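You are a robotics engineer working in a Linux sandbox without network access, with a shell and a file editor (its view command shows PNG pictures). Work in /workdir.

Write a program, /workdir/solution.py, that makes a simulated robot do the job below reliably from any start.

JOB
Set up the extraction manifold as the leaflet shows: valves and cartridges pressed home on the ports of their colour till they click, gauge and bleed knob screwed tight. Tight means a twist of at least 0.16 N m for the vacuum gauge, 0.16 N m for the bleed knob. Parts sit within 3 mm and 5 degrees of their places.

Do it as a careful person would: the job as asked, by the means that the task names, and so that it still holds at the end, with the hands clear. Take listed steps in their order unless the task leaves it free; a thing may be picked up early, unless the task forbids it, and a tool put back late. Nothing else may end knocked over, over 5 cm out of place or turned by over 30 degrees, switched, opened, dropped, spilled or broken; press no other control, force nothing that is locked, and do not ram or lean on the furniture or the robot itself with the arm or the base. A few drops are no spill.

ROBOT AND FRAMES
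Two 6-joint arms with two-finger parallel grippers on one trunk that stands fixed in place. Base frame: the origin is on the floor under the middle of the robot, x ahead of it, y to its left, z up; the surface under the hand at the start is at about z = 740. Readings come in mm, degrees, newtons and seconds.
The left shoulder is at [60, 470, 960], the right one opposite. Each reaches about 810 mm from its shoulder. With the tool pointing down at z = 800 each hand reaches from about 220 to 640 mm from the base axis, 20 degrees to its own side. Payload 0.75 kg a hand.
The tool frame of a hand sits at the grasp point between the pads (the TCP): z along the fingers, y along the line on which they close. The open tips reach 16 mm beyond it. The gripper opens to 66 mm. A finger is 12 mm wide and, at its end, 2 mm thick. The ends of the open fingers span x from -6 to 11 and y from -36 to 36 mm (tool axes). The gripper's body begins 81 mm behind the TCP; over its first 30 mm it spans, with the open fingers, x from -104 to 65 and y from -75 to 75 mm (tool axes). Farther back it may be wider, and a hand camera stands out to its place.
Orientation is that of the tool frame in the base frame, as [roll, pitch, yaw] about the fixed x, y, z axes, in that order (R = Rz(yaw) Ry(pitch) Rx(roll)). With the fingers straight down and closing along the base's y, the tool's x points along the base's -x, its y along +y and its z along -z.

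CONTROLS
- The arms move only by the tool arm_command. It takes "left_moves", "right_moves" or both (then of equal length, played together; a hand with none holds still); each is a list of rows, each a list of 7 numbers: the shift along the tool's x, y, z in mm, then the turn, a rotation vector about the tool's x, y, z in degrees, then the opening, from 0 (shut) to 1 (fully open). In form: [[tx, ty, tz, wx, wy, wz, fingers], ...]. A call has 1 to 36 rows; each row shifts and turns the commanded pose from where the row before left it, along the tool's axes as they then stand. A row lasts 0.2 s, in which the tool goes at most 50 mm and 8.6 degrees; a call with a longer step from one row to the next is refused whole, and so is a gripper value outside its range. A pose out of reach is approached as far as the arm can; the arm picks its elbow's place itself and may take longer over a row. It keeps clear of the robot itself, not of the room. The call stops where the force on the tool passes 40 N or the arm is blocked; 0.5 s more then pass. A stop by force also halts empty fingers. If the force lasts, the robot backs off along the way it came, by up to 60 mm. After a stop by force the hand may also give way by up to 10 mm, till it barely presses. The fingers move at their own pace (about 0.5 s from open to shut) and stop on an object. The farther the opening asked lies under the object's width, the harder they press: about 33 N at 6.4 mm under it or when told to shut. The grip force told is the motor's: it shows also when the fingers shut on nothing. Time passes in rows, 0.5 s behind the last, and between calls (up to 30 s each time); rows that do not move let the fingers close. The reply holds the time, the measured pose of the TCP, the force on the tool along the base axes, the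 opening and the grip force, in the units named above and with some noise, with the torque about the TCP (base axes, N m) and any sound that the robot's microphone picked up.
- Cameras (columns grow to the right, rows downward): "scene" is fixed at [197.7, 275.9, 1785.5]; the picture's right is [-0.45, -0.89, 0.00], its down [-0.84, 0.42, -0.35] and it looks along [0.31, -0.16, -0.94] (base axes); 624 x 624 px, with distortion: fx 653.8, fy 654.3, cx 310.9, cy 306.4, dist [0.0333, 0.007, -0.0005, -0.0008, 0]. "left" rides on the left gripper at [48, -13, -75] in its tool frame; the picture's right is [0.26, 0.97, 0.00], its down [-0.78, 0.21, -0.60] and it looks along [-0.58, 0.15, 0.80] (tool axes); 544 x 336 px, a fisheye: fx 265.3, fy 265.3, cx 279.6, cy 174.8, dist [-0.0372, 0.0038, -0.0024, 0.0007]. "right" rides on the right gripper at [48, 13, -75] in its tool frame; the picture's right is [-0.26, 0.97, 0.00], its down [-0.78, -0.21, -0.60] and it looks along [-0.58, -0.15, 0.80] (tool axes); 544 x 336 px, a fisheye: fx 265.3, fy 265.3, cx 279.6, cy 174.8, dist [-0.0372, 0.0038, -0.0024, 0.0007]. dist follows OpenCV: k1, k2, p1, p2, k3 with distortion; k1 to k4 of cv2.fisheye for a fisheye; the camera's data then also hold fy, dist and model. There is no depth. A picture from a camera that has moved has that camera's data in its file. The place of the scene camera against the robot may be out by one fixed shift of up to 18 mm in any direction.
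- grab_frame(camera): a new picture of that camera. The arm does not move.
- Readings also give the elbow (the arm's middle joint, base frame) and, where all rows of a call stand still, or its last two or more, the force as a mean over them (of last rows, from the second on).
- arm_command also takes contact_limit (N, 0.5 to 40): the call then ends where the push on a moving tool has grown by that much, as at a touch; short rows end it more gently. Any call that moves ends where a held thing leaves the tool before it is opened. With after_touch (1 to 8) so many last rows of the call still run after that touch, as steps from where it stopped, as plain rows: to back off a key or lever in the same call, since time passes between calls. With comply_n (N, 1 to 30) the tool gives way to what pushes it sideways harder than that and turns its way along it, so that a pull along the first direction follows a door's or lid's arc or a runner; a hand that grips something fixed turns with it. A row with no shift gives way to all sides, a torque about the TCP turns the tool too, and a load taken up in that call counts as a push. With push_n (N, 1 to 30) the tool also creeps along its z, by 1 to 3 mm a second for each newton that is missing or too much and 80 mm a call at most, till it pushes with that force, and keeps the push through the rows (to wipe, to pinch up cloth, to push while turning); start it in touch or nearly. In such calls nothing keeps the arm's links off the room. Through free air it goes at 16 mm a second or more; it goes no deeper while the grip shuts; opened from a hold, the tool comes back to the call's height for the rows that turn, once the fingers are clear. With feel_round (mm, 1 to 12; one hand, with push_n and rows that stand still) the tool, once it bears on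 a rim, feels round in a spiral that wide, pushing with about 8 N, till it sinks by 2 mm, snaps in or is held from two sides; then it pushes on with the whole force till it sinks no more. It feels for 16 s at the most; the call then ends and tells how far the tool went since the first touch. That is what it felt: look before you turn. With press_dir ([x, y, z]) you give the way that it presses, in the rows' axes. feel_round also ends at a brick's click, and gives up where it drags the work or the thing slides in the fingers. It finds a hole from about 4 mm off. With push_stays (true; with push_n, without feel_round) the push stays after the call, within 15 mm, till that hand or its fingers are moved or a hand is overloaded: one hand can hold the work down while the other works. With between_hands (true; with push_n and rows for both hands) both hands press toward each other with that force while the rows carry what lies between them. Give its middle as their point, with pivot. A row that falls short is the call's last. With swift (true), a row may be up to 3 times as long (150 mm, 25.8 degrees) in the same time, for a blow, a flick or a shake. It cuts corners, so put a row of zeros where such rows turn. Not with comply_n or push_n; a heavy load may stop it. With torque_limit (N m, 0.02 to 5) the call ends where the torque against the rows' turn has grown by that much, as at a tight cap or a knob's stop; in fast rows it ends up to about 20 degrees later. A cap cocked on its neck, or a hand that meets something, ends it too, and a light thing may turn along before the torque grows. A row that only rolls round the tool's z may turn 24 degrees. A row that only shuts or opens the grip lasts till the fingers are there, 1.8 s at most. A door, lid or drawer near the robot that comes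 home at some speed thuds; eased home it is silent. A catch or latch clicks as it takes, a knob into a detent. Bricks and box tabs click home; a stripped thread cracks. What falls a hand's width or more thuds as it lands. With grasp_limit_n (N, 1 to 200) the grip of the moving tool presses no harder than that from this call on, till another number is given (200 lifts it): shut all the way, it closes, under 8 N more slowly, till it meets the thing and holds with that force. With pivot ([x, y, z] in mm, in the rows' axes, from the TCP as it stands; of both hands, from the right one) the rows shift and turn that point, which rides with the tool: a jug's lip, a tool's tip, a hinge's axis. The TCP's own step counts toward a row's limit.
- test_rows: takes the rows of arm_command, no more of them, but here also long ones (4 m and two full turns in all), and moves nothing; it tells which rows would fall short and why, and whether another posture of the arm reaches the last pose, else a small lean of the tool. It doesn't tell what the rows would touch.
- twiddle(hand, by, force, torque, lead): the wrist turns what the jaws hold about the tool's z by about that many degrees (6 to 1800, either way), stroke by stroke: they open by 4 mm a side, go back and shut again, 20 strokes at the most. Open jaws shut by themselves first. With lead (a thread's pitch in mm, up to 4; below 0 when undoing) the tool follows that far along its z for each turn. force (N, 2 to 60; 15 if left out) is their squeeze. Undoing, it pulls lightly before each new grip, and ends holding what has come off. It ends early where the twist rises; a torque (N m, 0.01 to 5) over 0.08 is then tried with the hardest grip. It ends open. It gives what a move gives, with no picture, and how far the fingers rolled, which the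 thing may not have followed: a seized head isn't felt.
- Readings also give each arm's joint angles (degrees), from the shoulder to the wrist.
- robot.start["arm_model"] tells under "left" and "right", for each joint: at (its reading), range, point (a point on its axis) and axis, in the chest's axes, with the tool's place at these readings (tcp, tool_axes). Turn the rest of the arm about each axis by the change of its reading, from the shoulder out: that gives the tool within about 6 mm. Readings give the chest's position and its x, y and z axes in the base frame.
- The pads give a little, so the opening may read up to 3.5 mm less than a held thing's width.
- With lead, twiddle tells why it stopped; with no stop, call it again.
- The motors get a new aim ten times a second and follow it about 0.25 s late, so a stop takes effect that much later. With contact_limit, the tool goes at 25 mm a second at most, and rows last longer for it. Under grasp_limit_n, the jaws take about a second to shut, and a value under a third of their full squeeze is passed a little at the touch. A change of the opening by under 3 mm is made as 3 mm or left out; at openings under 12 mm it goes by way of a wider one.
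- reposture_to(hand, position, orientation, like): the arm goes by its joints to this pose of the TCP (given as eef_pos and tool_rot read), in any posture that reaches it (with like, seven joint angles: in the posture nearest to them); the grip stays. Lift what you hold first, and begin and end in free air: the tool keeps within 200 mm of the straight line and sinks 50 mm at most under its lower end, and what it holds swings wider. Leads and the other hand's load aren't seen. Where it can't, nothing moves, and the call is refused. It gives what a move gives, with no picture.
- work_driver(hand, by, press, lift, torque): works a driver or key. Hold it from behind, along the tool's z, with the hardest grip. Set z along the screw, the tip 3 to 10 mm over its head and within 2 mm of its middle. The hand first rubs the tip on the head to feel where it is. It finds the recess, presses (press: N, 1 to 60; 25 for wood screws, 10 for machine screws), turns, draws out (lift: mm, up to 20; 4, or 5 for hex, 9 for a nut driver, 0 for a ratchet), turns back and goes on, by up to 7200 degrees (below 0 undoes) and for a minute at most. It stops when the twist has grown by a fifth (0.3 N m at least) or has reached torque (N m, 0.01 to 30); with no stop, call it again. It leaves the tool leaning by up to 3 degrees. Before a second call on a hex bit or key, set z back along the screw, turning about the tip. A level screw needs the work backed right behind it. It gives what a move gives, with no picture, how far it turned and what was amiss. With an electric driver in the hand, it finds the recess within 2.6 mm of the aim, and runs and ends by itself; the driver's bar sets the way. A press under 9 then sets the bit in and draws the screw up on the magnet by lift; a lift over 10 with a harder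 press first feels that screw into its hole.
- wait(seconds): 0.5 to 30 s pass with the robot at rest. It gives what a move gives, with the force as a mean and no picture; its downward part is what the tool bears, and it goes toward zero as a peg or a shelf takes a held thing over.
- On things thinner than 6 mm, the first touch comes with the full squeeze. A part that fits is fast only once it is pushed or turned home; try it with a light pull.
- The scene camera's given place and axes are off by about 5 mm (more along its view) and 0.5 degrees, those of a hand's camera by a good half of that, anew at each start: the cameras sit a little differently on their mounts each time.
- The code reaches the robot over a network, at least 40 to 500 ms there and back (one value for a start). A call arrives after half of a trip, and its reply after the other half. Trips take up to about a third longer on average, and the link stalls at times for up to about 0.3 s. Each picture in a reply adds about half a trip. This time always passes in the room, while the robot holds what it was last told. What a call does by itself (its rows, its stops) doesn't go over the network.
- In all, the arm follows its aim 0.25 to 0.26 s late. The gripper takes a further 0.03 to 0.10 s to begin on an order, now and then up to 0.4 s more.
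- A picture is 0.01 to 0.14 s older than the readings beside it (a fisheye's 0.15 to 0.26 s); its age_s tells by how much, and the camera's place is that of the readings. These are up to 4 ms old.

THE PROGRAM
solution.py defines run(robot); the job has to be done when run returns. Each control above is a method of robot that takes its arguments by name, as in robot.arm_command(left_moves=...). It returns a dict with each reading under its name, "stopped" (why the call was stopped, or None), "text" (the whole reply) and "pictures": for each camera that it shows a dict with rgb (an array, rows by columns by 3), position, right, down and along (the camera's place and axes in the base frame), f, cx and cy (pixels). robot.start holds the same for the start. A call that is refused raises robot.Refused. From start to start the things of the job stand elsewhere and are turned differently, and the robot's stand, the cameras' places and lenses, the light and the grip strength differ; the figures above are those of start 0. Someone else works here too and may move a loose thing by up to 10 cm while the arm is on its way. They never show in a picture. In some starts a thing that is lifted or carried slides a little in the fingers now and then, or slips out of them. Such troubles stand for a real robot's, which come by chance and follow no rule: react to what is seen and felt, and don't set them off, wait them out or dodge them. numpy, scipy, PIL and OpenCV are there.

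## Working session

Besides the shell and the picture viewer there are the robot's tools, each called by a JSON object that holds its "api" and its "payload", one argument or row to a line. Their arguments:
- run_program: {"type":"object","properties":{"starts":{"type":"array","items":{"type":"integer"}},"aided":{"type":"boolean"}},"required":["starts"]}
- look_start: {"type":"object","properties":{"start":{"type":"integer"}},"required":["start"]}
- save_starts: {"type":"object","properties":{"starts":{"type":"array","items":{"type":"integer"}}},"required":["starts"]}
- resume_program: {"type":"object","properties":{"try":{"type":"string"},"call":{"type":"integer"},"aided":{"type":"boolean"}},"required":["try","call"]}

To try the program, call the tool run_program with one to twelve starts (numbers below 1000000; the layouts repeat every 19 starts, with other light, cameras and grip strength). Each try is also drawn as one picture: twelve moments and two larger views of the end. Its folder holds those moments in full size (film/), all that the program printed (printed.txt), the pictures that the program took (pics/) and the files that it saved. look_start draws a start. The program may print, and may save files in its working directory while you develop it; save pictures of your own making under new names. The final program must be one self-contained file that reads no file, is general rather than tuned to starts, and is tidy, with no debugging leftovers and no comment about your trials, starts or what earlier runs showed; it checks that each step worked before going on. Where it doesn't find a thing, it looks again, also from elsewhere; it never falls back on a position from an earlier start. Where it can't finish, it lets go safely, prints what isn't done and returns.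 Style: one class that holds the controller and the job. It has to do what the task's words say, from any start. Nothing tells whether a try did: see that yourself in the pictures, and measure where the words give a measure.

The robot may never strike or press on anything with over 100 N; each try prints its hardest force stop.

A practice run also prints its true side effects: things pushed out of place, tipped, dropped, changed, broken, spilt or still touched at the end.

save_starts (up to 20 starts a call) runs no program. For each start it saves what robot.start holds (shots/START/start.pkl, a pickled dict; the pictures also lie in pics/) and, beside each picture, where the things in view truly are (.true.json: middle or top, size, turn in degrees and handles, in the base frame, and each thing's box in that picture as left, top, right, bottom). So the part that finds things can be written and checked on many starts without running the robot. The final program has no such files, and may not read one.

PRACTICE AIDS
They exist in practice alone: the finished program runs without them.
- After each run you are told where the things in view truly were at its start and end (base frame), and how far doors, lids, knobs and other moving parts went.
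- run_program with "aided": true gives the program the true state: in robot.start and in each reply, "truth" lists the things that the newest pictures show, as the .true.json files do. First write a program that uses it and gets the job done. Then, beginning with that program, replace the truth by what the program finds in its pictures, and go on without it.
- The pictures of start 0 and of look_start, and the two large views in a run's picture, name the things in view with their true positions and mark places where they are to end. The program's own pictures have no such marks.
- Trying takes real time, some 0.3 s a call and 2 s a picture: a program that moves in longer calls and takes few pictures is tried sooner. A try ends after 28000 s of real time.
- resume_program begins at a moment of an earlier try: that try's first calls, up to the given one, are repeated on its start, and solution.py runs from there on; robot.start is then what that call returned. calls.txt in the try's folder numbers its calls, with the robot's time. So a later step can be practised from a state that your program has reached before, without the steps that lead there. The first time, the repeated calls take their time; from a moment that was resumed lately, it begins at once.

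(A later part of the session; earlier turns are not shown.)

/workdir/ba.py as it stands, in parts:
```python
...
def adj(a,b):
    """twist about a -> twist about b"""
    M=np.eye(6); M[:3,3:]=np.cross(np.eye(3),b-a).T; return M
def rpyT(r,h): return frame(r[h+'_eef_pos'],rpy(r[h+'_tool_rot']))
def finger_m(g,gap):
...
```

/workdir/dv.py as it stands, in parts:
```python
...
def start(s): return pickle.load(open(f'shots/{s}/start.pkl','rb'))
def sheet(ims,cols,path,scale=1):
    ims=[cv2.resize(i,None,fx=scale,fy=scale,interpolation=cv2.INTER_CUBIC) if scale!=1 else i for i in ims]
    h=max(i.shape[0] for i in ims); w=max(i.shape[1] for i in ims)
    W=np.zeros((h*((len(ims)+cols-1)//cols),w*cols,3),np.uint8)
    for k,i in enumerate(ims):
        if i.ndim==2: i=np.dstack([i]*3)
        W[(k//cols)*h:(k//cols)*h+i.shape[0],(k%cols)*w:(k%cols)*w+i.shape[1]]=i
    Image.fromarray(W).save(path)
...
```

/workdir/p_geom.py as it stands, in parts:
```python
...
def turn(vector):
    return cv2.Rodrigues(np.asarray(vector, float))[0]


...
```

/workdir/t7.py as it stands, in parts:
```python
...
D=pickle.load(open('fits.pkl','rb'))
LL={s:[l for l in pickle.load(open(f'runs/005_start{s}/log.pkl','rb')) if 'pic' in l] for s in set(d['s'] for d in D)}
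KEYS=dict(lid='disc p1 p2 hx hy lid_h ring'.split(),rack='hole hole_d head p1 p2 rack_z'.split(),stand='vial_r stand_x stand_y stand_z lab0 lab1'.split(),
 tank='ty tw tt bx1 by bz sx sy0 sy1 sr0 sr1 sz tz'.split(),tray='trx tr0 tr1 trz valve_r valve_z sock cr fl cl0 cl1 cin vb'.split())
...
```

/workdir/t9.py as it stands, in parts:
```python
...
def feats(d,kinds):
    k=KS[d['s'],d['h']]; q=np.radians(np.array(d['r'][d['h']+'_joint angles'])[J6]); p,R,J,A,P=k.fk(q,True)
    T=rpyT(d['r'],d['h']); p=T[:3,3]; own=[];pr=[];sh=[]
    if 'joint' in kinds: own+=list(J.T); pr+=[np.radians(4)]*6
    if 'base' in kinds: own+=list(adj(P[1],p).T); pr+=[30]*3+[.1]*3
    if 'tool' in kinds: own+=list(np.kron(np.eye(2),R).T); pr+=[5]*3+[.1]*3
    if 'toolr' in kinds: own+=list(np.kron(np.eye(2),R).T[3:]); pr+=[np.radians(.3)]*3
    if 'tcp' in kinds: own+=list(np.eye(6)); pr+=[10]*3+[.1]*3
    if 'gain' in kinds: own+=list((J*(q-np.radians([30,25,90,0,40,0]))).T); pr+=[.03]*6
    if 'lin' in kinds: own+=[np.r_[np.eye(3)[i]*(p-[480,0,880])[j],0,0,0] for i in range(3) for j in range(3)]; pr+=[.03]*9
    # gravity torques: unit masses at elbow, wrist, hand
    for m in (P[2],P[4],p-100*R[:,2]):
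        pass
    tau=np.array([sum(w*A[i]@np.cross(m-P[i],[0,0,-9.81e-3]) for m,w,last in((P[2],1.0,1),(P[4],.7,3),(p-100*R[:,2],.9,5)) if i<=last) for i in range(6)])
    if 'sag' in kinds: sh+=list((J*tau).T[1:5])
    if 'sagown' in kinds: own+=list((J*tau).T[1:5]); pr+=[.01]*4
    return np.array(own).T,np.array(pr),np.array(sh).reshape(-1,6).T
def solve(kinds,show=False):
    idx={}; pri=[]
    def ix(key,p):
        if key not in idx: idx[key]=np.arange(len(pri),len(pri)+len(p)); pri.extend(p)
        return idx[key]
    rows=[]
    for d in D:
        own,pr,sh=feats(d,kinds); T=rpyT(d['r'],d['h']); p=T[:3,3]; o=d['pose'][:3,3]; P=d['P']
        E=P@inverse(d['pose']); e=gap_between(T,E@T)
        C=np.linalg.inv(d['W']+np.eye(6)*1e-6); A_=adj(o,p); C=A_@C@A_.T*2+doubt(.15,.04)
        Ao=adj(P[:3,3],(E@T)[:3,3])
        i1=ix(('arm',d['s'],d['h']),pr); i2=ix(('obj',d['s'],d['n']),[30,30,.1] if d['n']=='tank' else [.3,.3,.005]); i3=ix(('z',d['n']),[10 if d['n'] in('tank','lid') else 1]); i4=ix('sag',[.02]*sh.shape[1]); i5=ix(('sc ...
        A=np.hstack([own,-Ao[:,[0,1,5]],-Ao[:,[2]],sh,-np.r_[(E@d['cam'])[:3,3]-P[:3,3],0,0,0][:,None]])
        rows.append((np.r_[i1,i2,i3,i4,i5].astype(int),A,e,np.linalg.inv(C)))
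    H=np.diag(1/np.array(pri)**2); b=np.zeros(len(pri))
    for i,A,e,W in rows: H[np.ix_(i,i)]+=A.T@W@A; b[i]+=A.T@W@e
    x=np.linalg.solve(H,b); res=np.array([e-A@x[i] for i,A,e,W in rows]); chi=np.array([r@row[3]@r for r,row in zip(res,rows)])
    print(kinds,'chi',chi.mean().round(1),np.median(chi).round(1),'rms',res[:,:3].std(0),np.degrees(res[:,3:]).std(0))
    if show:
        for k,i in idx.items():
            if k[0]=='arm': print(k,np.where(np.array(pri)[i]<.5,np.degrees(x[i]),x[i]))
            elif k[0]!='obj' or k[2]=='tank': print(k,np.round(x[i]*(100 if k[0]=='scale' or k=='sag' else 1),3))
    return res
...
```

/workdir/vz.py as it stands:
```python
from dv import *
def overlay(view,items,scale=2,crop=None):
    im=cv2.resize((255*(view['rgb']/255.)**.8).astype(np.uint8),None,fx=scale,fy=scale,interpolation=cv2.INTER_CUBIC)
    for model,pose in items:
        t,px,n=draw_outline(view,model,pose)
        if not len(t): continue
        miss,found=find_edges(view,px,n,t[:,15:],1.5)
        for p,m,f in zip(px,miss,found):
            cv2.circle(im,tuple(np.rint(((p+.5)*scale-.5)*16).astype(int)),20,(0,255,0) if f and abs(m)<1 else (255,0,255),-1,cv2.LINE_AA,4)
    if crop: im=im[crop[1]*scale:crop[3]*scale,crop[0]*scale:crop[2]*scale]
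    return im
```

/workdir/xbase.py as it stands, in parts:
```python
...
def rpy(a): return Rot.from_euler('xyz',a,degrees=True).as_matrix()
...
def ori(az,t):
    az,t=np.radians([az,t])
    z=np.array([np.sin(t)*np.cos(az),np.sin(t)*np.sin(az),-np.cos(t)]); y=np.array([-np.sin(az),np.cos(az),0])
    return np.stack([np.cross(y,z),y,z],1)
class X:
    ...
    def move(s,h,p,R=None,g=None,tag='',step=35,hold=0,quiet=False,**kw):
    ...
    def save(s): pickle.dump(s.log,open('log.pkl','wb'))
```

```bash
cd /workdir && sed -i "s/if 'toolr' in kinds: own+=list(np.kron(np.eye(2),R).T\[3:\]); pr+=\[np.radians(.3)\]\*3/if 'toolr' in kinds: own+=list(np.kron(np.eye(2),R).T); pr+=[.5001]*3+[np.radians(.5)]*3/" t9.py && cat > t10.py <<'EOF'
exec(open('t9.py').read().split("\nif __name__=='__main__':\n  for kinds")[0])
solve(['joint','toolr']); solve(['joint','tool']); solve(['joint','toolr','sagown']); solve(['joint','toolr','gain']);solve(['joint','toolr','base'])
res=solve(['joint','toolr','sag'],True)
for d,r in zip(D,res):
    if d['s'] in(2,): print(d['s'],d['h'],d['n'],d['i'],r[:3],np.degrees(r[3:]))
EOF
python3 t10.py
```

```text
['joint', 'toolr'] chi 15.9 9.7 rms [0.96 1.18 0.73] [0.25 0.3  0.22]
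['joint', 'tool'] chi 15.7 9.1 rms [0.95 1.2  0.75] [0.25 0.3  0.23]
['joint', 'toolr', 'sagown'] chi 12.9 6.7 rms [0.98 1.17 0.7 ] [0.22 0.34 0.21]
['joint', 'toolr', 'gain'] chi 11.5 6.2 rms [0.97 1.08 0.69] [0.22 0.33 0.23]
['joint', 'toolr', 'base'] chi 9.0 4.5 rms [0.88 1.07 0.59] [0.2  0.3  0.18]
['joint', 'toolr', 'sag'] chi 15.3 8.8 rms [0.97 1.2  0.72] [0.24 0.3  0.22]
('arm', 1, 'left') [-0.55  0.3  -0.03  1.42  0.09  2.01  0.62 -0.22  0.69 -0.06 -0.28 -0.03]
('z', 'rack') [3.97]
sag [-0.03 -0.06  0.6   0.36]
('scale', 'rack') [-0.12]
('z', 'stand') [-2.1]
('scale', 'stand') [-0.44]
('z', 'lid') [3.29]
('scale', 'lid') [-0.9]
('obj', 1, 'tank') [-9.07  5.51  0.  ]
('z', 'tank') [-1.57]
('scale', 'tank') [-2.14]
('arm', 1, 'right') [ 0.88 -0.12  0.58 -0.82 -1.71 -1.88  1.58 -0.54  0.93 -0.07 -0.62 -0.03]
('z', 'tray') [-2.79]
('scale', 'tray') [0.08]
('arm', 2, 'left') [ 1.04 -0.37  1.35 -1.42 -3.66 -0.07  3.19  0.9  -2.33 -0.21 -0.74  0.  ]
('obj', 2, 'tank') [-8.26  8.07 -0.  ]
('arm', 2, 'right') [ 0.66  0.66 -0.12 -0.96 -0.51 -1.27 -0.16 -0.52 -0.15  0.25  0.06 -0.02]
('arm', 3, 'left') [ 0.46  0.84 -0.64 -1.99  1.81 -2.42 -1.57  0.74  1.97 -0.31  0.24  0.04]
('obj', 3, 'tank') [-10.19   4.74   0.  ]
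('arm', 3, 'right') [ 0.06  0.77 -0.54 -0.82  1.04  1.86  0.5   0.38  0.27 -0.19 -0.2   0.03]
('arm', 5, 'left') [ 1.01  0.04  0.6  -1.82 -1.86 -1.62  1.68  0.6  -1.43 -0.09 -0.49  0.03]
('obj', 5, 'tank') [-9.18  5.08 -0.01]
('arm', 5, 'right') [ 1.13  1.14 -0.73 -4.22  1.4  -1.64 -0.62  0.65  0.18  0.23 -0.16 -0.03]
('arm', 8, 'left') [-1.09  0.52 -0.1   2.76  0.19  0.14  0.05 -0.09 -0.97 -0.29 -0.04 -0.  ]
('obj', 8, 'tank') [-8.72  3.78 -0.01]
('arm', 8, 'right') [-1.02  1.08 -0.79  1.38  2.07 -2.18 -0.72 -0.28 -0.37 -0.08 -0.25 -0.04]
('arm', 9, 'left') [ 0.95  0.6  -0.12 -2.99  0.23 -1.61 -1.17 -0.41 -0.03 -0.17 -0.1   0.03]
('obj', 9, 'tank') [-9.22  1.99 -0.  ]
('arm', 9, 'right') [ 0.12  0.93 -0.53 -1.89  1.51 -1.56 -0.    0.53 -0.33  0.05 -0.25 -0.02]
('arm', 12, 'left') [-0.79 -0.25  0.71  2.73 -1.32  1.41  1.78  1.17 -0.14  0.09 -0.04 -0.02]
('obj', 12, 'tank') [-9.23  5.04 -0.  ]
('arm', 12, 'right') [ 0.04  0.44  0.19 -0.75  0.19 -3.53 -0.42  0.28 -0.27 -0.07  0.08 -0.05]
('arm', 16, 'left') [-1.02  0.14  0.23  2.95 -0.26  3.69  0.08  0.32  0.28 -0.19  0.01 -0.06]
('obj', 16, 'tank') [-8.38  4.72 -0.  ]
('arm', 16, 'right') [-0.04  0.59 -0.3  -0.2   0.43 -0.53  0.47  0.19 -0.28 -0.17 -0.04 -0.01]
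2 left rack 5 [-1.58 -0.2  -1.66] [-0.07 -0.56 -0.12]
2 left rack 6 [-0.9   0.65  0.35] [-0.58 -0.3  -0.35]
2 left rack 7 [-0.25 -0.54  2.38] [0.47 0.17 0.13]
2 left stand 8 [0.31 0.11 0.09] [-0.05  0.15  0.05]
2 left stand 9 [-0.26  0.92  0.78] [-0.48  0.24 -0.22]
2 left stand 10 [-0.54 -0.6   1.06] [ 0.32 -0.08  0.12]
2 left lid 11 [-1.19 -0.25 -0.2 ] [ 0.29 -0.56 -0.07]
2 left lid 12 [-3.06  1.81 -0.33] [-0.1  -0.38 -0.32]
2 left tank 13 [-0.71  1.02 -0.16] [-0.36 -0.33  0.03]
2 left tank 14 [-1.88 -1.46 -1.07] [ 0.33 -0.76  0.28]
2 left tank 15 [-0.24  0.42 -1.5 ] [-0.02 -0.58  0.12]
2 left tank 16 [-2.86  0.18  1.07] [ 0.26 -0.55  0.29]
2 left tank 17 [ 0.4  -1.44 -0.96] [-0.03 -0.35  0.11]
2 left tank 18 [-0.82 -1.8  -0.27] [ 0.14 -0.3  -0.07]
2 right tray 20 [-0.23  0.67  0.2 ] [-0.22 -0.02 -0.18]
2 right tray 21 [ 0.06 -0.26  0.15] [-0.17 -0.04 -0.12]
2 right tray 22 [-0.38  0.15  0.44] [-0.23  0.08 -0.04]
2 right tank 25 [ 0.71 -0.66  0.72] [0.25 0.38 0.19]
2 right tank 26 [ 0.07 -0.2  -0.61] [0.18 0.04 0.04]
2 right tank 27 [ 0.92 -0.41  0.11] [0.17 0.33 0.11]
2 right tank 28 [ 0.22  1.02 -1.12] [-0.07 -0.15 -0.28]
2 right tank 29 [ 0.41  1.82 -1.07] [-0.36 -0.37 -0.48]
2 right tank 30 [-1.65  0.59 -0.64] [ 0.22 -0.32 -0.03]
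```

```bash
cd /workdir && python3 - <<'EOF'
s=open('t9.py').read()
s=s.replace("    if 'sagown'","""    dq=np.array(d['r'][d['h']+'_joint angles'])[J6]-np.array(LL[d['s']][d['i']-1]['r'][d['h']+'_joint angles'])[J6]
    if 'lash' in kinds: sh+=list((J*np.tanh(dq/1.)).T)
    if 'lashg' in kinds: sh+=list((J*np.tanh(tau/.05)).T[3:4])
    if 'sgain' in kinds: sh+=list((J*(q-np.radians([30,25,90,0,40,0]))).T)
    if 'sagown'""").replace("KS={","LL={s:[l for l in pickle.load(open(f'runs/005_start{s}/log.pkl','rb')) if 'pic' in l] for s in set(d['s'] for d in D)}\nKS={")
s=s.replace("    if show:\n","    if show==2: print({k:np.round(x[i]*(100 if k[0]=='scale' else 57.3 if k=='sag' else 1),2) for k,i in idx.items() if k[0] not in('arm','obj')})\n    elif show:\n")
open('t9.py','w').write(s)
EOF
cat > t10.py <<'EOF'
exec(open('t9.py').read().split("\nif __name__=='__main__':\n  for kinds")[0])
solve(['joint','toolr','sag','lash'],2);solve(['joint','toolr','sag','lash','lashg'],2);solve(['joint','toolr','sag','sgain'],2);solve(['joint','toolr','sag','lash','base'],2)
EOF
python3 t10.py
```

```text
['joint', 'toolr', 'sag', 'lash'] chi 14.9 9.1 rms [0.95 1.21 0.72] [0.24 0.3  0.22]
{('z', 'rack'): array([4.03]), 'sag': array([-0.02, -0.06,  0.31,  0.25, -0.  , -0.  , -0.02,  0.01, -0.01,  0.03]), ('scale', 'rack'): array([-0.3]), ('z', 'stand'): array([-1.92]), ('scale', 'stand'): array([-0.65]), ('z', 'lid'): array([3.51]), ('scale', 'lid'): array([-1.07]), ('z', 'tank'): array([-1.53]), ('scale', 'tank'): array([-2.21]), ('z', 'tray'): array([-2.82]), ('scale', 'tray'): array([-0.01])}
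['joint', 'toolr', 'sag', 'lash', 'lashg'] chi 14.9 9.2 rms [0.96 1.22 0.72] [0.24 0.3  0.22]
{('z', 'rack'): array([3.89]), 'sag': array([-0.02, -0.06,  0.09,  0.26, -0.  , -0.01, -0.02,  0.02, -0.01,  0.03,  0.07]), ('scale', 'rack'): array([-0.25]), ('z', 'stand'): array([-2.01]), ('scale', 'stand'): array([-0.63]), ('z', 'lid'): array([3.44]), ('scale', 'lid'): array([-1.07]), ('z', 'tank'): array([-1.55]), ('scale', 'tank'): array([-2.21]), ('z', 'tray'): array([-2.85]), ('scale', 'tray'): array([-0.02])}
['joint', 'toolr', 'sag', 'sgain'] chi 14.9 8.7 rms [0.96 1.23 0.73] [0.24 0.3  0.23]
{('z', 'rack'): array([3.2]), 'sag': array([-0.08, -0.06,  0.16,  0.28,  0.13,  0.33, -0.12, -0.05,  0.07,  0.09]), ('scale', 'rack'): array([-0.05]), ('z', 'stand'): array([-2.87]), ('scale', 'stand'): array([-0.33]), ('z', 'lid'): array([2.17]), ('scale', 'lid'): array([-0.65]), ('z', 'tank'): array([-2.12]), ('scale', 'tank'): array([-2.11]), ('z', 'tray'): array([-3.77]), ('scale', 'tray'): array([0.32])}
['joint', 'toolr', 'sag', 'lash', 'base'] chi 8.5 4.2 rms [0.87 1.11 0.59] [0.2  0.3  0.18]
{('z', 'rack'): array([4.64]), 'sag': array([-0.01, -0.07,  0.26,  0.2 ,  0.01, -0.  , -0.02,  0.02, -0.02,  0.02]), ('scale', 'rack'): array([-0.28]), ('z', 'stand'): array([-1.38]), ('scale', 'stand'): array([-0.6]), ('z', 'lid'): array([2.96]), ('scale', 'lid'): array([-0.76]), ('z', 'tank'): array([-0.83]), ('scale', 'tank'): array([-2.31]), ('z', 'tray'): array([-3.28]), ('scale', 'tray'): array([0.31])}
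```

```bash
cd /workdir && cat > t11.py <<'EOF'
exec(open('ba.py').read())
rows=[]
for run,s in [('004_start1',1),('003_start0',0)]+[(f'005_start{s}',s) for s in(1,2,3,5,8,9,12,16)]:
    L=[l for l in pickle.load(open(f'runs/{run}/log.pkl','rb')) if 'p' in l]; st=start(s); K_={h:Kin(st['arm_model'][h]) for h in('left','right')}
    prev={h:np.radians(np.array(st[h+'_joint angles'])[J6]) for h in K_}
    for l in L:
        h=l['h']; r=l['r']; k=K_[h]
        if r['stopped']: break
        q0=np.radians(np.array(r[h+'_joint angles'])[J6]); T=rpyT(r,h); q=k.ik(T[:3,3],T[:3,:3],q0); qc=k.ik(l['p'],l['R'],q0)
        p,R,J,A,P=k.fk(q,True); w=np.r_[np.array(r[h+'_contact_force'])/1000,r[h+'_wrist_torque']]
        g=np.array([sum(w_*A[i]@np.cross(m-P[i],[0,0,-9.81e-3]) for m,w_,last in((P[2],1.0,1),(P[4],.7,3),(p-100*R[:,2],.9,5)) if i<=last) for i in range(6)])
        rows.append(dict(run=run,h=h,tag=l['tag'],q=q,qr=q0,lag=qc-q,tau=J.T@w,dq=q-prev[h],g=g,F=w)); prev[h]=q
pickle.dump(rows,open('lag.pkl','wb'))
import PIL.ImageDraw as ID
def scat(x,y,c,title,W=420):
    im=Image.new('RGB',(W,W),'white'); d=ID.Draw(im); x0,x1,y0,y1=x.min(),x.max(),y.min(),y.max()
    f=lambda a,b:(20+(a-x0)/(x1-x0+1e-9)*(W-40),W-20-(b-y0)/(y1-y0+1e-9)*(W-40))
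    d.line([f(x0,0),f(x1,0)],fill='grey'); d.line([f(0,y0),f(0,y1)],fill='grey')
    for a,b,cc in zip(x,y,c): u,v=f(a,b); d.ellipse([u-2,v-2,u+2,v+2],fill=cc)
    d.text((4,2),f'{title} x[{x0:.2f},{x1:.2f}] y[{y0:.2f},{y1:.2f}]',fill='black'); return np.array(im)
R_=[r for r in rows if 'press' not in r['tag']]
lag=np.degrees([r['lag'] for r in R_]); tau=np.array([r['tau'] for r in R_]); dq=np.degrees([r['dq'] for r in R_]); g=np.array([r['g'] for r in R_])
ims=[scat(lag[:,i],tau[:,i],['red' if d>.1 else 'blue' if d<-.1 else 'green' for d in dq[:,i]],f'j{i} tau vs lag') for i in range(6)]
ims+=[scat(g[:,i] if i in(1,2,3,4) else dq[:,i],lag[:,i],['red' if d>.1 else 'blue' if d<-.1 else 'green' for d in dq[:,i]],f'j{i} lag vs g') for i in range(6)]
sheet(ims,4,'v/a.png')
print(np.degrees(np.std([r['q']-r['qr'] for r in rows],0)), set(r['tag'] for r in rows))
EOF
python3 t11.py
```

```text
[0.04 0.04 0.06 0.08 0.06 0.09] {'', 'step2', 'tray', 'db', 'pose', 'lid', 'g', 'up', 'back', 'blk', 'step1', 'gauge', 'pre', 'knob', 'rack', 'step0', 'press', 'vial', 'tank'}
```

View /workdir/v/a.png

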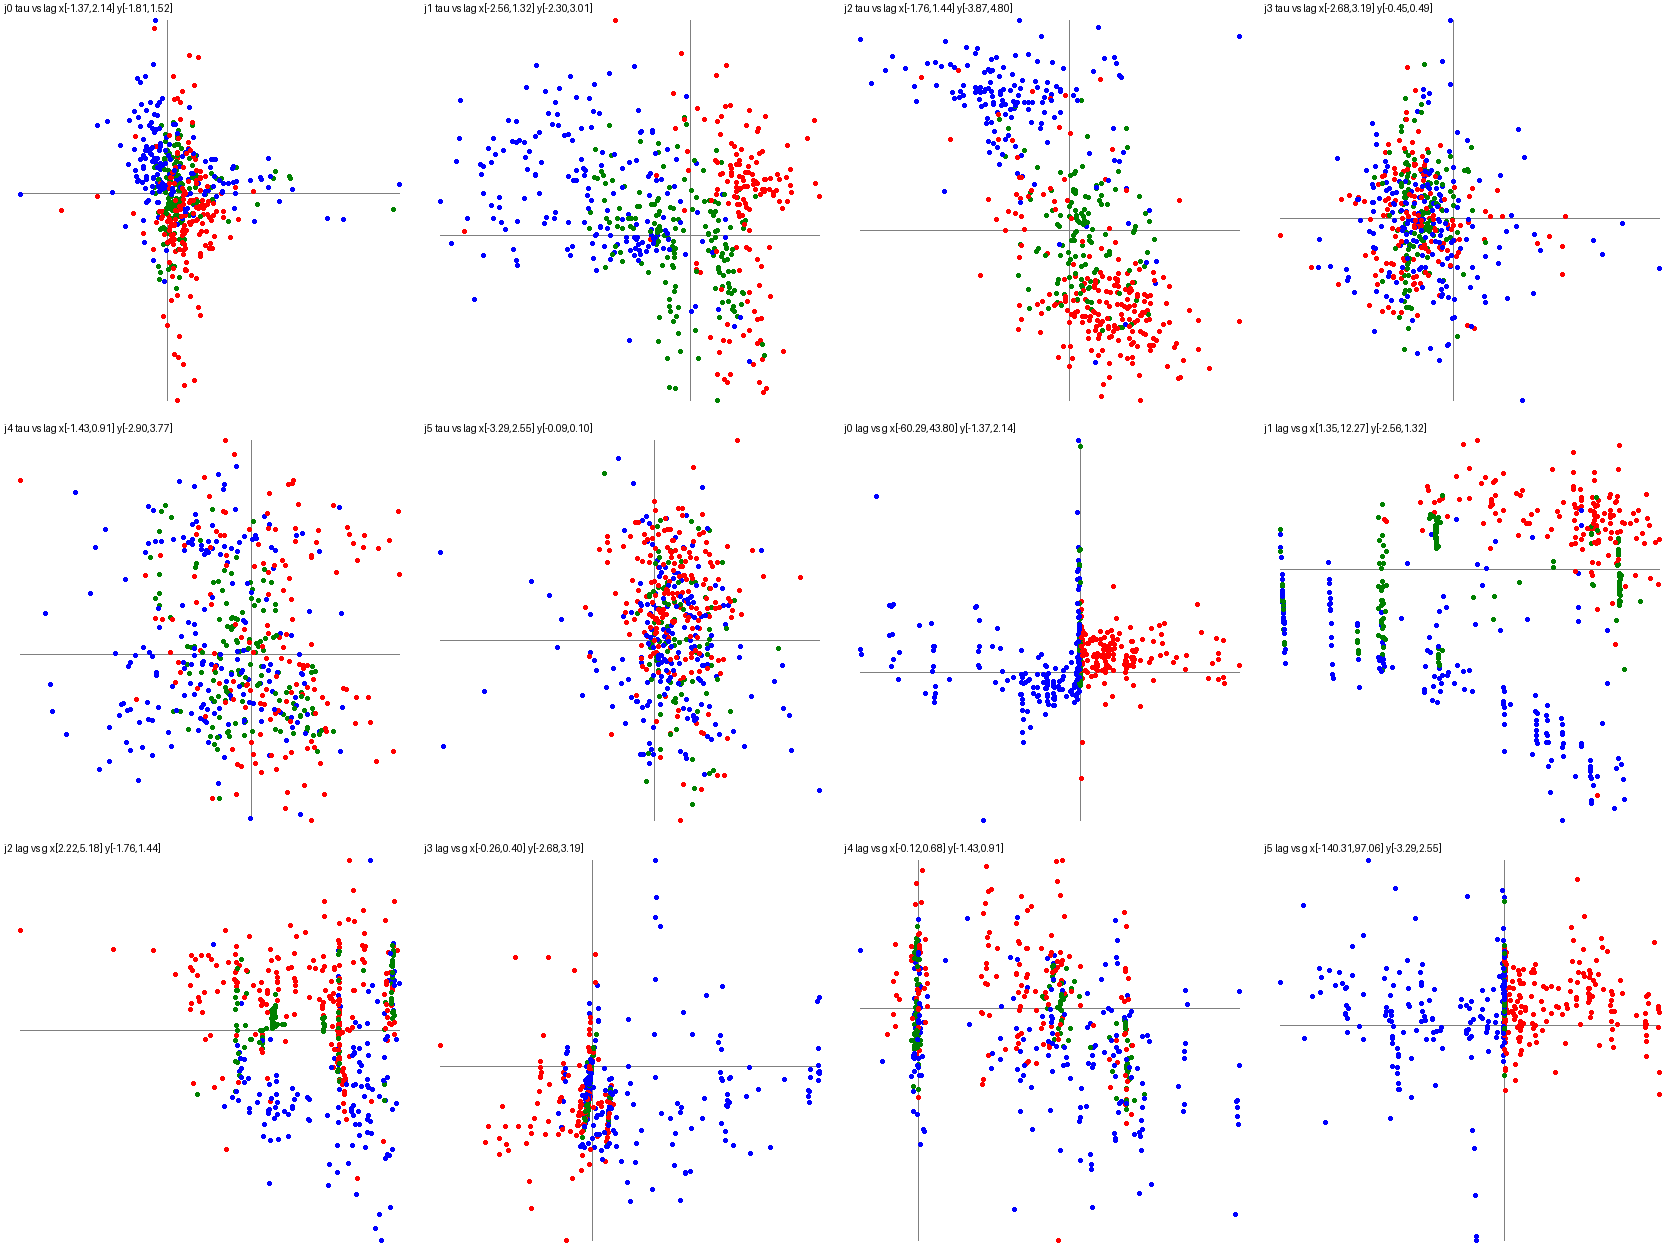

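```bash
cd /workdir && cat > t12.py <<'EOF'
exec(open('ba.py').read())
rows=pickle.load(open('lag.pkl','rb')); rows=[r for r in rows if r['tag'] not in('press',)]
groups=sorted(set((r['run'],r['h']) for r in rows)); 
# lag_i = J^-1 D(6 per group) + a_i*sgn + b_i*g + c_i*sgn*|g|
A=[];y=[];I=[];RR=[]
for r in rows:
    s=int(r['run'].split('start')[1]); st=start(s) if 'st' not in dir() or s!=s0 else st; s0=s; k=Kin(st['arm_model'][r['h']]); p,R,J=k.fk(r['q'])
    Ji=np.linalg.inv(J)@adj(np.array(st[r['h']+'_eef_pos']),p); gi=groups.index((r['run'],r['h']))
    for i in range(6):
        if abs(np.degrees(r['dq'][i]))<.3: continue
        a=np.zeros(6*len(groups)+24); a[6*gi:6*gi+6]=-Ji[i]; sg=np.sign(r['dq'][i]); a[6*len(groups)+4*i:][:4]=[sg,r['g'][i],sg*abs(r['g'][i]),0]
        A.append(a); y.append(r['lag'][i]); I.append(i); RR.append(r)
A=np.array(A);y=np.array(y);I=np.array(I); w=np.array([3,3,3,1,2,1])[I]
pri=np.r_[np.tile([1/20]*3+[1/.03]*3,len(groups)),np.ones(24)*.1]*np.radians(.7)
x=np.linalg.lstsq(np.vstack([A*w[:,None],np.diag(pri)]),np.r_[y*w,0*pri],rcond=None)[0]; res=np.degrees(y-A@x)
for j,g in enumerate(groups):
    st=start(int(g[0].split('start')[1])); d=x[6*j:6*j+6]; R=turn(d[3:])@rpy(st[g[1]+'_tool_rot'])
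    print(g,st[g[1]+'_eef_pos'],st[g[1]+'_tool_rot'],d[:3],Rot.from_matrix(R).as_euler('xyz',degrees=True))
print(np.degrees(x[-24:]).reshape(6,4).round(3)); print([res[I==i].std().round(2) for i in range(6)])
for i in range(6):
    print(i,[ (round(float(np.degrees(r['q'][i])),1),round(float(np.degrees(r['dq'][i])),1),round(float(e),2)) for r,e,j in zip(RR,res,I) if j==i and r['run']=='004_start1'][:0])
EOF
python3 t12.py
```

```text
('003_start0', 'left') [331.2, 123.4, 982.9] [179.4, -0.6, -180.0] [-1.14  1.83  4.92] [179.98  -0.23 179.65]
('003_start0', 'right') [264.5, -118.3, 1070.7] [-179.4, -0.3, -180.0] [-0.13 -0.26  7.07] [179.58  -0.1  179.89]
('004_start1', 'left') [328.7, 132.2, 1056.3] [179.4, -0.4, 179.9] [ 0.26 -0.05  6.53] [-179.71    0.31  179.97]
('004_start1', 'right') [354.0, -222.5, 1031.3] [-179.6, -0.5, -180.0] [0.41 0.22 5.05] [ 179.89    0.21 -179.74]
('005_start1', 'left') [328.7, 132.2, 1056.3] [179.4, -0.4, 179.9] [-1.14  0.83  6.54] [-179.86    0.41  179.78]
('005_start1', 'right') [354.0, -222.5, 1031.3] [-179.6, -0.5, -180.0] [-0.58  0.33  5.08] [ 179.89    0.21 -179.68]
('005_start12', 'left') [330.4, 127.9, 1006.3] [179.4, -0.4, 180.0] [-0.17 -0.08  4.81] [179.97   0.33 179.94]
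('005_start12', 'right') [323.0, -144.4, 1013.6] [-179.5, -0.5, -179.9] [-0.57  0.02  5.63] [ 179.8    -0.04 -179.88]
('005_start16', 'left') [324.6, 142.0, 1058.9] [179.6, -0.4, 180.0] [-0.89  0.13  5.83] [-179.65    0.08  179.99]
('005_start16', 'right') [297.0, -193.4, 1104.8] [-179.6, -0.3, 180.0] [-0.57 -0.47  3.42] [ 179.79    0.02 -179.99]
('005_start2', 'left') [325.7, 140.1, 1045.4] [179.5, -0.4, -180.0] [-0.13  0.31  6.21] [-179.64    0.4  -179.95]
('005_start2', 'right') [261.7, -126.3, 1083.3] [-179.4, -0.4, -180.0] [-1.25 -0.72  4.08] [ 179.85   -0.03 -179.89]
('005_start3', 'left') [346.1, 74.1, 1022.3] [179.3, -0.5, 179.9] [0.03 0.81 9.28] [-179.49   -0.   -179.99]
('005_start3', 'right') [308.6, -174.2, 1111.4] [-179.7, -0.4, -179.9] [-1.42 -0.6   4.68] [ 179.74    0.03 -179.83]
('005_start5', 'left') [270.6, 104.1, 1067.0] [179.4, -0.2, 179.8] [-0.86  0.4   5.86] [-179.8     0.15  180.  ]
('005_start5', 'right') [317.8, -155.5, 1067.3] [-179.6, -0.5, 180.0] [-1.57 -0.56  5.29] [ 179.87   -0.   -179.72]
('005_start8', 'left') [330.7, 125.7, 982.5] [179.4, -0.6, 179.9] [ 0.89 -0.93  6.82] [-179.8     0.17 -179.83]
('005_start8', 'right') [379.0, -176.1, 983.8] [-179.7, -0.5, -179.8] [0.48 1.01 5.16] [ 179.67    0.26 -179.83]
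('005_start9', 'left') [347.0, 692.2, 1008.8] [-178.7, -1.7, -179.9] [-1.92 -0.33  4.39] [-179.24   -1.26 -179.73]
('005_start9', 'right') [350.1, -228.6, 1031.8] [-179.6, -0.4, -179.9] [1.07 0.79 5.25] [ 179.96    0.28 -179.76]
[[  0.17   0.    -0.    -0.  ]
 [  0.57  -0.12   0.05  -0.  ]
 [  0.9   -0.05  -0.11   0.  ]
 [  0.09  -1.33  -0.67  -0.  ]
 [  0.22  -0.58  -0.11  -0.  ]
 [  0.19  79.9  317.51  -0.  ]]
[np.float64(0.18), np.float64(0.35), np.float64(0.36), np.float64(0.39), np.float64(0.32), np.float64(0.43)]
0 []
1 []
2 []
3 []
4 []
5 []
```

```bash
cd /workdir && cat > t13.py <<'EOF'
exec(open('ba.py').read())
rows=pickle.load(open('lag.pkl','rb'))
R=[r for r in rows if r['tag'] in('db',)]
prev=None
for r in R[:64]:
    c=r['q']+r['lag']; 
    if prev is not None: print('dcmd',np.degrees(c-prev),'dq',np.degrees(r['dq']),'lag',np.degrees(r['lag']))
    prev=c
print(len(R))
EOF
python3 t13.py | cut -c1-170
```

```text
dcmd [ 0.6 -0.   0.   0.  -0.   0. ] dq [ 0.64 -0.03  0.07  0.28 -0.04 -0.05] lag [ 0.26  0.31  0.1  -0.23 -0.32  0.1 ]
dcmd [ 0.6  0.  -0.  -0.   0.   0. ] dq [ 0.77  0.03 -0.05 -0.23  0.02  0.29] lag [ 0.09  0.28  0.16  0.01 -0.34 -0.19]
dcmd [-0.9 -0.   0.  -0.   0.   0. ] dq [-0.61  0.09 -0.22  0.01  0.22 -0.19] lag [-0.2   0.19  0.37 -0.   -0.56  0.  ]
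dcmd [-0.9  0.  -0.  -0.  -0.   0. ] dq [-0.87  0.01 -0.02  0.05  0.01 -0.09] lag [-0.22  0.18  0.39 -0.05 -0.57  0.09]
dcmd [-0.6 -0.   0.   0.   0.  -0. ] dq [-0.63  0.03 -0.03 -0.11  0.    0.21] lag [-0.19  0.15  0.42  0.06 -0.57 -0.12]
dcmd [-0.6  0.  -0.   0.   0.  -0. ] dq [-0.83  0.02 -0.07  0.51  0.05 -0.32] lag [ 0.03  0.14  0.48 -0.45 -0.62  0.2 ]
dcmd [-0.6  0.   0.  -0.  -0.   0. ] dq [-0.46 -0.07  0.12 -0.27 -0.05  0.2 ] lag [-0.11  0.21  0.36 -0.18 -0.57  0.  ]
dcmd [ 0.9 -0.   0.  -0.  -0.   0. ] dq [ 0.72  0.1  -0.12 -0.13  0.02  0.26] lag [ 0.07  0.1   0.49 -0.04 -0.59 -0.26]
dcmd [ 0.9 -0.   0.   0.   0.  -0. ] dq [ 0.79  0.06 -0.08  0.01  0.12 -0.01] lag [ 0.18  0.05  0.57 -0.05 -0.71 -0.25]
dcmd [-0.  1. -0.  0.  0. -0.] dq [-0.01  0.44  0.51  0.13 -0.65 -0.44] lag [ 0.19  0.6   0.05 -0.18 -0.06  0.19]
dcmd [ 0.  1.  0. -0. -0.  0.] dq [ 0.12  1.13  0.13 -0.08  0.04  0.15] lag [ 0.07  0.48 -0.08 -0.1  -0.1   0.04]
dcmd [-0.  1. -0.  0.  0. -0.] dq [-0.01  1.01 -0.09  0.    0.08 -0.01] lag [ 0.09  0.47  0.01 -0.11 -0.18  0.05]
dcmd [ 0.  -1.5  0.  -0.  -0.   0. ] dq [ 0.08 -0.   -0.13 -0.17  0.13  0.18] lag [ 0.   -1.03  0.14  0.06 -0.31 -0.12]
dcmd [-0.  -1.5 -0.   0.   0.  -0. ] dq [-0.04 -0.38 -0.1   0.08  0.07 -0.17] lag [ 0.04 -2.15  0.24 -0.01 -0.39  0.05]
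dcmd [-0. -1.  0.  0. -0. -0.] dq [ 0.03 -1.15  0.17 -0.01 -0.12  0.04] lag [ 0.01 -2.    0.06 -0.   -0.27  0.01]
dcmd [ 0. -1. -0. -0.  0.  0.] dq [-0.04 -1.07 -0.16  0.4  -0.07 -0.1 ] lag [ 0.05 -1.93  0.23 -0.4  -0.2   0.11]
dcmd [-0. -1.  0.  0. -0. -0.] dq [-0.03 -0.9   0.16  0.02  0.04 -0.04] lag [ 0.08 -2.03  0.07 -0.42 -0.23  0.14]
dcmd [ 0.   1.5 -0.   0.   0.  -0. ] dq [-0.02 -0.01 -0.07  0.01  0.07 -0.02] lag [ 0.09 -0.53  0.13 -0.43 -0.3   0.16]
dcmd [ 0.   1.5  0.  -0.   0.   0. ] dq [-0.01  0.23  0.16  0.01 -0.29 -0.02] lag [ 0.11  0.75 -0.03 -0.44 -0.02  0.18]
dcmd [-0.  0.  1.  0.  0. -0.] dq [ 0.01  0.38  0.31 -0.07  0.11  0.14] lag [ 0.09  0.37  0.66 -0.37 -0.13  0.04]
dcmd [ 0.  0.  1. -0.  0.  0.] dq [-0.02  0.1   1.    0.01  0.21 -0.02] lag [ 0.11  0.27  0.66 -0.38 -0.34  0.06]
dcmd [-0. -0.  1.  0. -0. -0.] dq [ 0.    0.21  0.74 -0.    0.15  0.01] lag [ 0.11  0.06  0.93 -0.38 -0.49  0.06]
dcmd [ 0.   0.  -1.5 -0.   0.   0. ] dq [-0.01  0.02 -0.99  0.01  0.07 -0.01] lag [ 0.12  0.04  0.42 -0.38 -0.56  0.07]
dcmd [ 0.   0.  -1.5 -0.   0.   0. ] dq [ 0.02  0.08 -1.52 -0.01 -0.06  0.02] lag [ 0.1  -0.04  0.44 -0.37 -0.49  0.04]
dcmd [ 0. -0. -1. -0. -0.  0.] dq [-0.02  0.02 -0.98  0.07  0.16 -0.15] lag [ 0.12 -0.07  0.42 -0.44 -0.65  0.19]
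dcmd [-0.  0. -1.  0.  0. -0.] dq [-0.01 -0.01 -0.51  0.01 -0.08 -0.01] lag [ 0.13 -0.06 -0.07 -0.45 -0.57  0.2 ]
dcmd [ 0. -0. -1.  0. -0. -0.] dq [ 0.    0.   -1.47  0.   -0.04  0.  ] lag [ 0.13 -0.07  0.4  -0.45 -0.53  0.2 ]
dcmd [-0.   0.   1.5  0.   0.  -0. ] dq [-0.    0.04  1.22  0.   -0.16 -0.01] lag [ 0.13 -0.11  0.67 -0.46 -0.37  0.21]
dcmd [ 0.   0.   1.5 -0.   0.   0. ] dq [ 0.02  0.05  1.08 -0.01  0.06  0.02] lag [ 0.12 -0.16  1.09 -0.44 -0.44  0.19]
dcmd [ 0.  -0.   0.   0.6 -0.   0. ] dq [ 0.04 -0.04  0.39  0.1  -0.05  0.15] lag [ 0.08 -0.12  0.71  0.06 -0.38  0.04]
dcmd [-0.   0.  -0.   0.6  0.  -0. ] dq [-0.03 -0.    0.07  1.01 -0.08 -0.11] lag [ 0.11 -0.12  0.64 -0.35 -0.31  0.14]
dcmd [ 0.  -0.   0.   0.6 -0.   0. ] dq [ 0.02  0.05 -0.1   0.24  0.15  0.05] lag [ 0.09 -0.17  0.74  0.01 -0.45  0.09]
dcmd [-0.   0.   0.  -0.9 -0.  -0. ] dq [ 0.02 -0.02  0.08 -0.44 -0.06  0.01] lag [ 0.08 -0.16  0.66 -0.45 -0.4   0.08]
dcmd [ 0.  -0.   0.  -0.9  0.   0. ] dq [-0.01  0.03 -0.02 -1.04 -0.    0.  ] lag [ 0.09 -0.18  0.68 -0.3  -0.4   0.08]
dcmd [-0.   0.  -0.  -0.6  0.  -0. ] dq [ 0.03  0.04 -0.04 -0.58  0.1   0.1 ] lag [ 0.06 -0.22  0.72 -0.33 -0.5  -0.03]
dcmd [ 0.  -0.   0.  -0.6 -0.   0. ] dq [-0.05 -0.08  0.16 -0.28 -0.09 -0.13] lag [ 0.1  -0.14  0.56 -0.64 -0.41  0.11]
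dcmd [-0.  -0.   0.  -0.6  0.  -0. ] dq [ 0.06  0.04  0.   -1.21 -0.06  0.16] lag [ 0.04 -0.18  0.56 -0.03 -0.35 -0.05]
dcmd [ 0.   0.  -0.   0.9  0.  -0. ] dq [-0.02 -0.02  0.01  0.76  0.02  0.06] lag [ 0.06 -0.17  0.55  0.11 -0.37 -0.11]
dcmd [ 0.   0.  -0.   0.9  0.   0. ] dq [ 0.    0.03 -0.04  0.93  0.22 -0.11] lag [ 0.06 -0.2   0.59  0.09 -0.59 -0.  ]
dcmd [-0.   0.   0.   0.   0.6 -0. ] dq [ 0.01 -0.02  0.04  0.3   0.08  0.09] lag [ 0.05 -0.18  0.55 -0.22 -0.07 -0.09]
dcmd [-0.  -0.   0.   0.   0.6  0. ] dq [-0.04  0.03  0.    0.14  0.46 -0.11] lag [ 0.09 -0.21  0.55 -0.36  0.06  0.02]
dcmd [ 0.   0.  -0.  -0.   0.6  0. ] dq [-0.01  0.04 -0.1   0.    0.86 -0.  ] lag [ 0.09 -0.26  0.65 -0.36 -0.2   0.02]
dcmd [ 0.  -0.   0.  -0.  -0.9  0. ] dq [ 0.01 -0.05  0.16 -0.   -0.51  0.01] lag [ 0.08 -0.2   0.49 -0.36 -0.59  0.01]
dcmd [-0.   0.  -0.   0.  -0.9 -0. ] dq [ 0.04  0.03  0.04 -0.14 -1.17  0.11] lag [ 0.04 -0.23  0.45 -0.21 -0.32 -0.1 ]
dcmd [-0.  -0.   0.   0.  -0.6 -0. ] dq [-0.05 -0.01  0.29  0.03 -0.87 -0.06] lag [ 0.09 -0.22  0.17 -0.24 -0.05 -0.04]
dcmd [ 0.   0.  -0.  -0.  -0.6  0. ] dq [-0.    0.01  0.    0.   -0.22 -0.  ] lag [ 0.09 -0.23  0.16 -0.24 -0.43 -0.03]
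dcmd [-0.   0.  -0.   0.  -0.6 -0. ] dq [ 0.03 -0.03 -0.22 -0.02 -0.25  0.04] lag [ 0.06 -0.2   0.38 -0.23 -0.77 -0.07]
dcmd [ 0.  -0.  -0.  -0.   0.9  0. ] dq [ 0.    0.06 -0.12 -0.    0.36  0.  ] lag [ 0.06 -0.27  0.5  -0.22 -0.23 -0.07]
dcmd [-0.  -0.   0.   0.   0.9 -0. ] dq [-0.06 -0.04  0.16  0.04  0.48 -0.07] lag [ 0.12 -0.23  0.34 -0.26  0.18 -0.  ]
dcmd [ 0.   0.  -0.  -0.   0.   0.6] dq [-0.    0.1  -0.13 -0.19  0.13  0.37] lag [ 0.12 -0.32  0.47 -0.07  0.05  0.23]
dcmd [-0.  -0.   0.   0.  -0.   0.6] dq [-0.01  0.01 -0.02  0.07  0.31  0.38] lag [ 0.13 -0.33  0.49 -0.15 -0.25  0.45]
dcmd [ 0.  -0.   0.   0.   0.   0.6] dq [ 0.   -0.01  0.28 -0.06 -0.18  0.65] lag [ 0.13 -0.32  0.21 -0.09 -0.08  0.4 ]
dcmd [ 0.   0.  -0.  -0.   0.  -0.9] dq [ 0.    0.01 -0.02  0.12  0.01 -0.25] lag [ 0.13 -0.33  0.23 -0.21 -0.09 -0.26]
dcmd [-0.  -0.   0.  -0.  -0.  -0.9] dq [ 0.01  0.   -0.    0.05  0.01 -0.97] lag [ 0.11 -0.33  0.23 -0.26 -0.1  -0.18]
dcmd [ 0.   0.  -0.   0.   0.  -0.6] dq [ 0.05  0.01 -0.02 -0.34  0.01 -0.02] lag [ 0.06 -0.34  0.25  0.08 -0.11 -0.77]
dcmd [-0.  -0.   0.   0.  -0.  -0.6] dq [-0.04  0.01 -0.02  0.27  0.01 -1.06] lag [ 0.1  -0.35  0.27 -0.18 -0.12 -0.31]
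dcmd [-0.   0.   0.  -0.  -0.  -0.6] dq [ 0.   -0.01 -0.   -0.01  0.   -0.86] lag [ 0.1  -0.34  0.27 -0.18 -0.12 -0.05]
dcmd [-0.  -0.   0.   0.  -0.   0.9] dq [ 0.02  0.   -0.01 -0.07  0.01  0.49] lag [ 0.08 -0.34  0.28 -0.1  -0.13  0.36]
dcmd [ 0.   0.  -0.   0.   0.   0.9] dq [ 0.01  0.02 -0.04 -0.06  0.03  1.  ] lag [ 0.07 -0.37  0.32 -0.04 -0.15  0.26]
dcmd [-11.24 -37.47  65.71  -4.78 -17.96  11.53] dq [ 0.3  -0.24  0.28  0.03  0.06 -0.03] lag [ 0.08 -1.01 -0.03 -0.52  0.19  0.07]
dcmd [ 0.6  0.   0.   0.  -0.  -0. ] dq [ 0.74 -0.06  0.06 -0.33 -0.06  0.49] lag [-0.06 -0.95 -0.09 -0.18  0.25 -0.42]
dcmd [ 0.6  0.  -0.  -0.   0.  -0. ] dq [ 0.28  0.02 -0.03  0.78  0.02 -1.03] lag [ 0.27 -0.97 -0.05 -0.96  0.23  0.61]
dcmd [-0.9 -0.   0.  -0.  -0.   0. ] dq [-0.53  0.01 -0.06 -0.09  0.06 -0.05] lag [-0.1  -0.98  0.   -0.87  0.17  0.66]
120
```

```bash
cd /workdir && cat xbase.py > solution.py && cat >> solution.py <<'EOF'
def run(robot):
    x=X(robot); h='left'
    x.move('right',[230,-470,1030],ori(0,0),quiet=True)
    p=np.array([540,100,930.]); R=ori(-35,22)
    x.move(h,p+[0,0,30],R,quiet=True); x.move(h,p,quiet=True)
    last=[np.array(x.r[h+'_eef_pos']),rpy(x.r[h+'_tool_rot'])]
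    def rep(tag,r):
        a=np.array(r[h+'_eef_pos']); B=rpy(r[h+'_tool_rot'])
        print(tag,r['time'],'d',(a-last[0]).round(1),Rot.from_matrix(B@last[1].T).as_rotvec(degrees=True).round(1),'err',(a-x.cmd[h][0]).round(1),'F',r[h+'_contact_force']); last[:]=a,B
    for i in range(6): rep('zero',x.move(h,p,quiet=True))
    for i in range(5): rep('wait',robot.wait(seconds=1))
    for i in range(5): rep('zero5',x.move(h,p,quiet=True,hold=5))
    for s in(.02,.2,1):
        for i in range(8):
            p=p+[0,0,-s]; rep(f'z{s}',x.move(h,p,quiet=True))
    for s in(.2,1):
        for i in range(8):
            p=p+[s,0,0]; rep(f'x{s}',x.move(h,p,quiet=True))
    for i in range(8):
        p=p+[0,0,-1]; rep(f'slow',x.move(h,p,quiet=True,step=.2,hold=3))
    for i in range(4): rep('other',x.move('right',[230,-470,1030+i*10],ori(0,0),quiet=True))
    print(x.r['text'])
    x.save()
EOF
```

```text
(no output)
```

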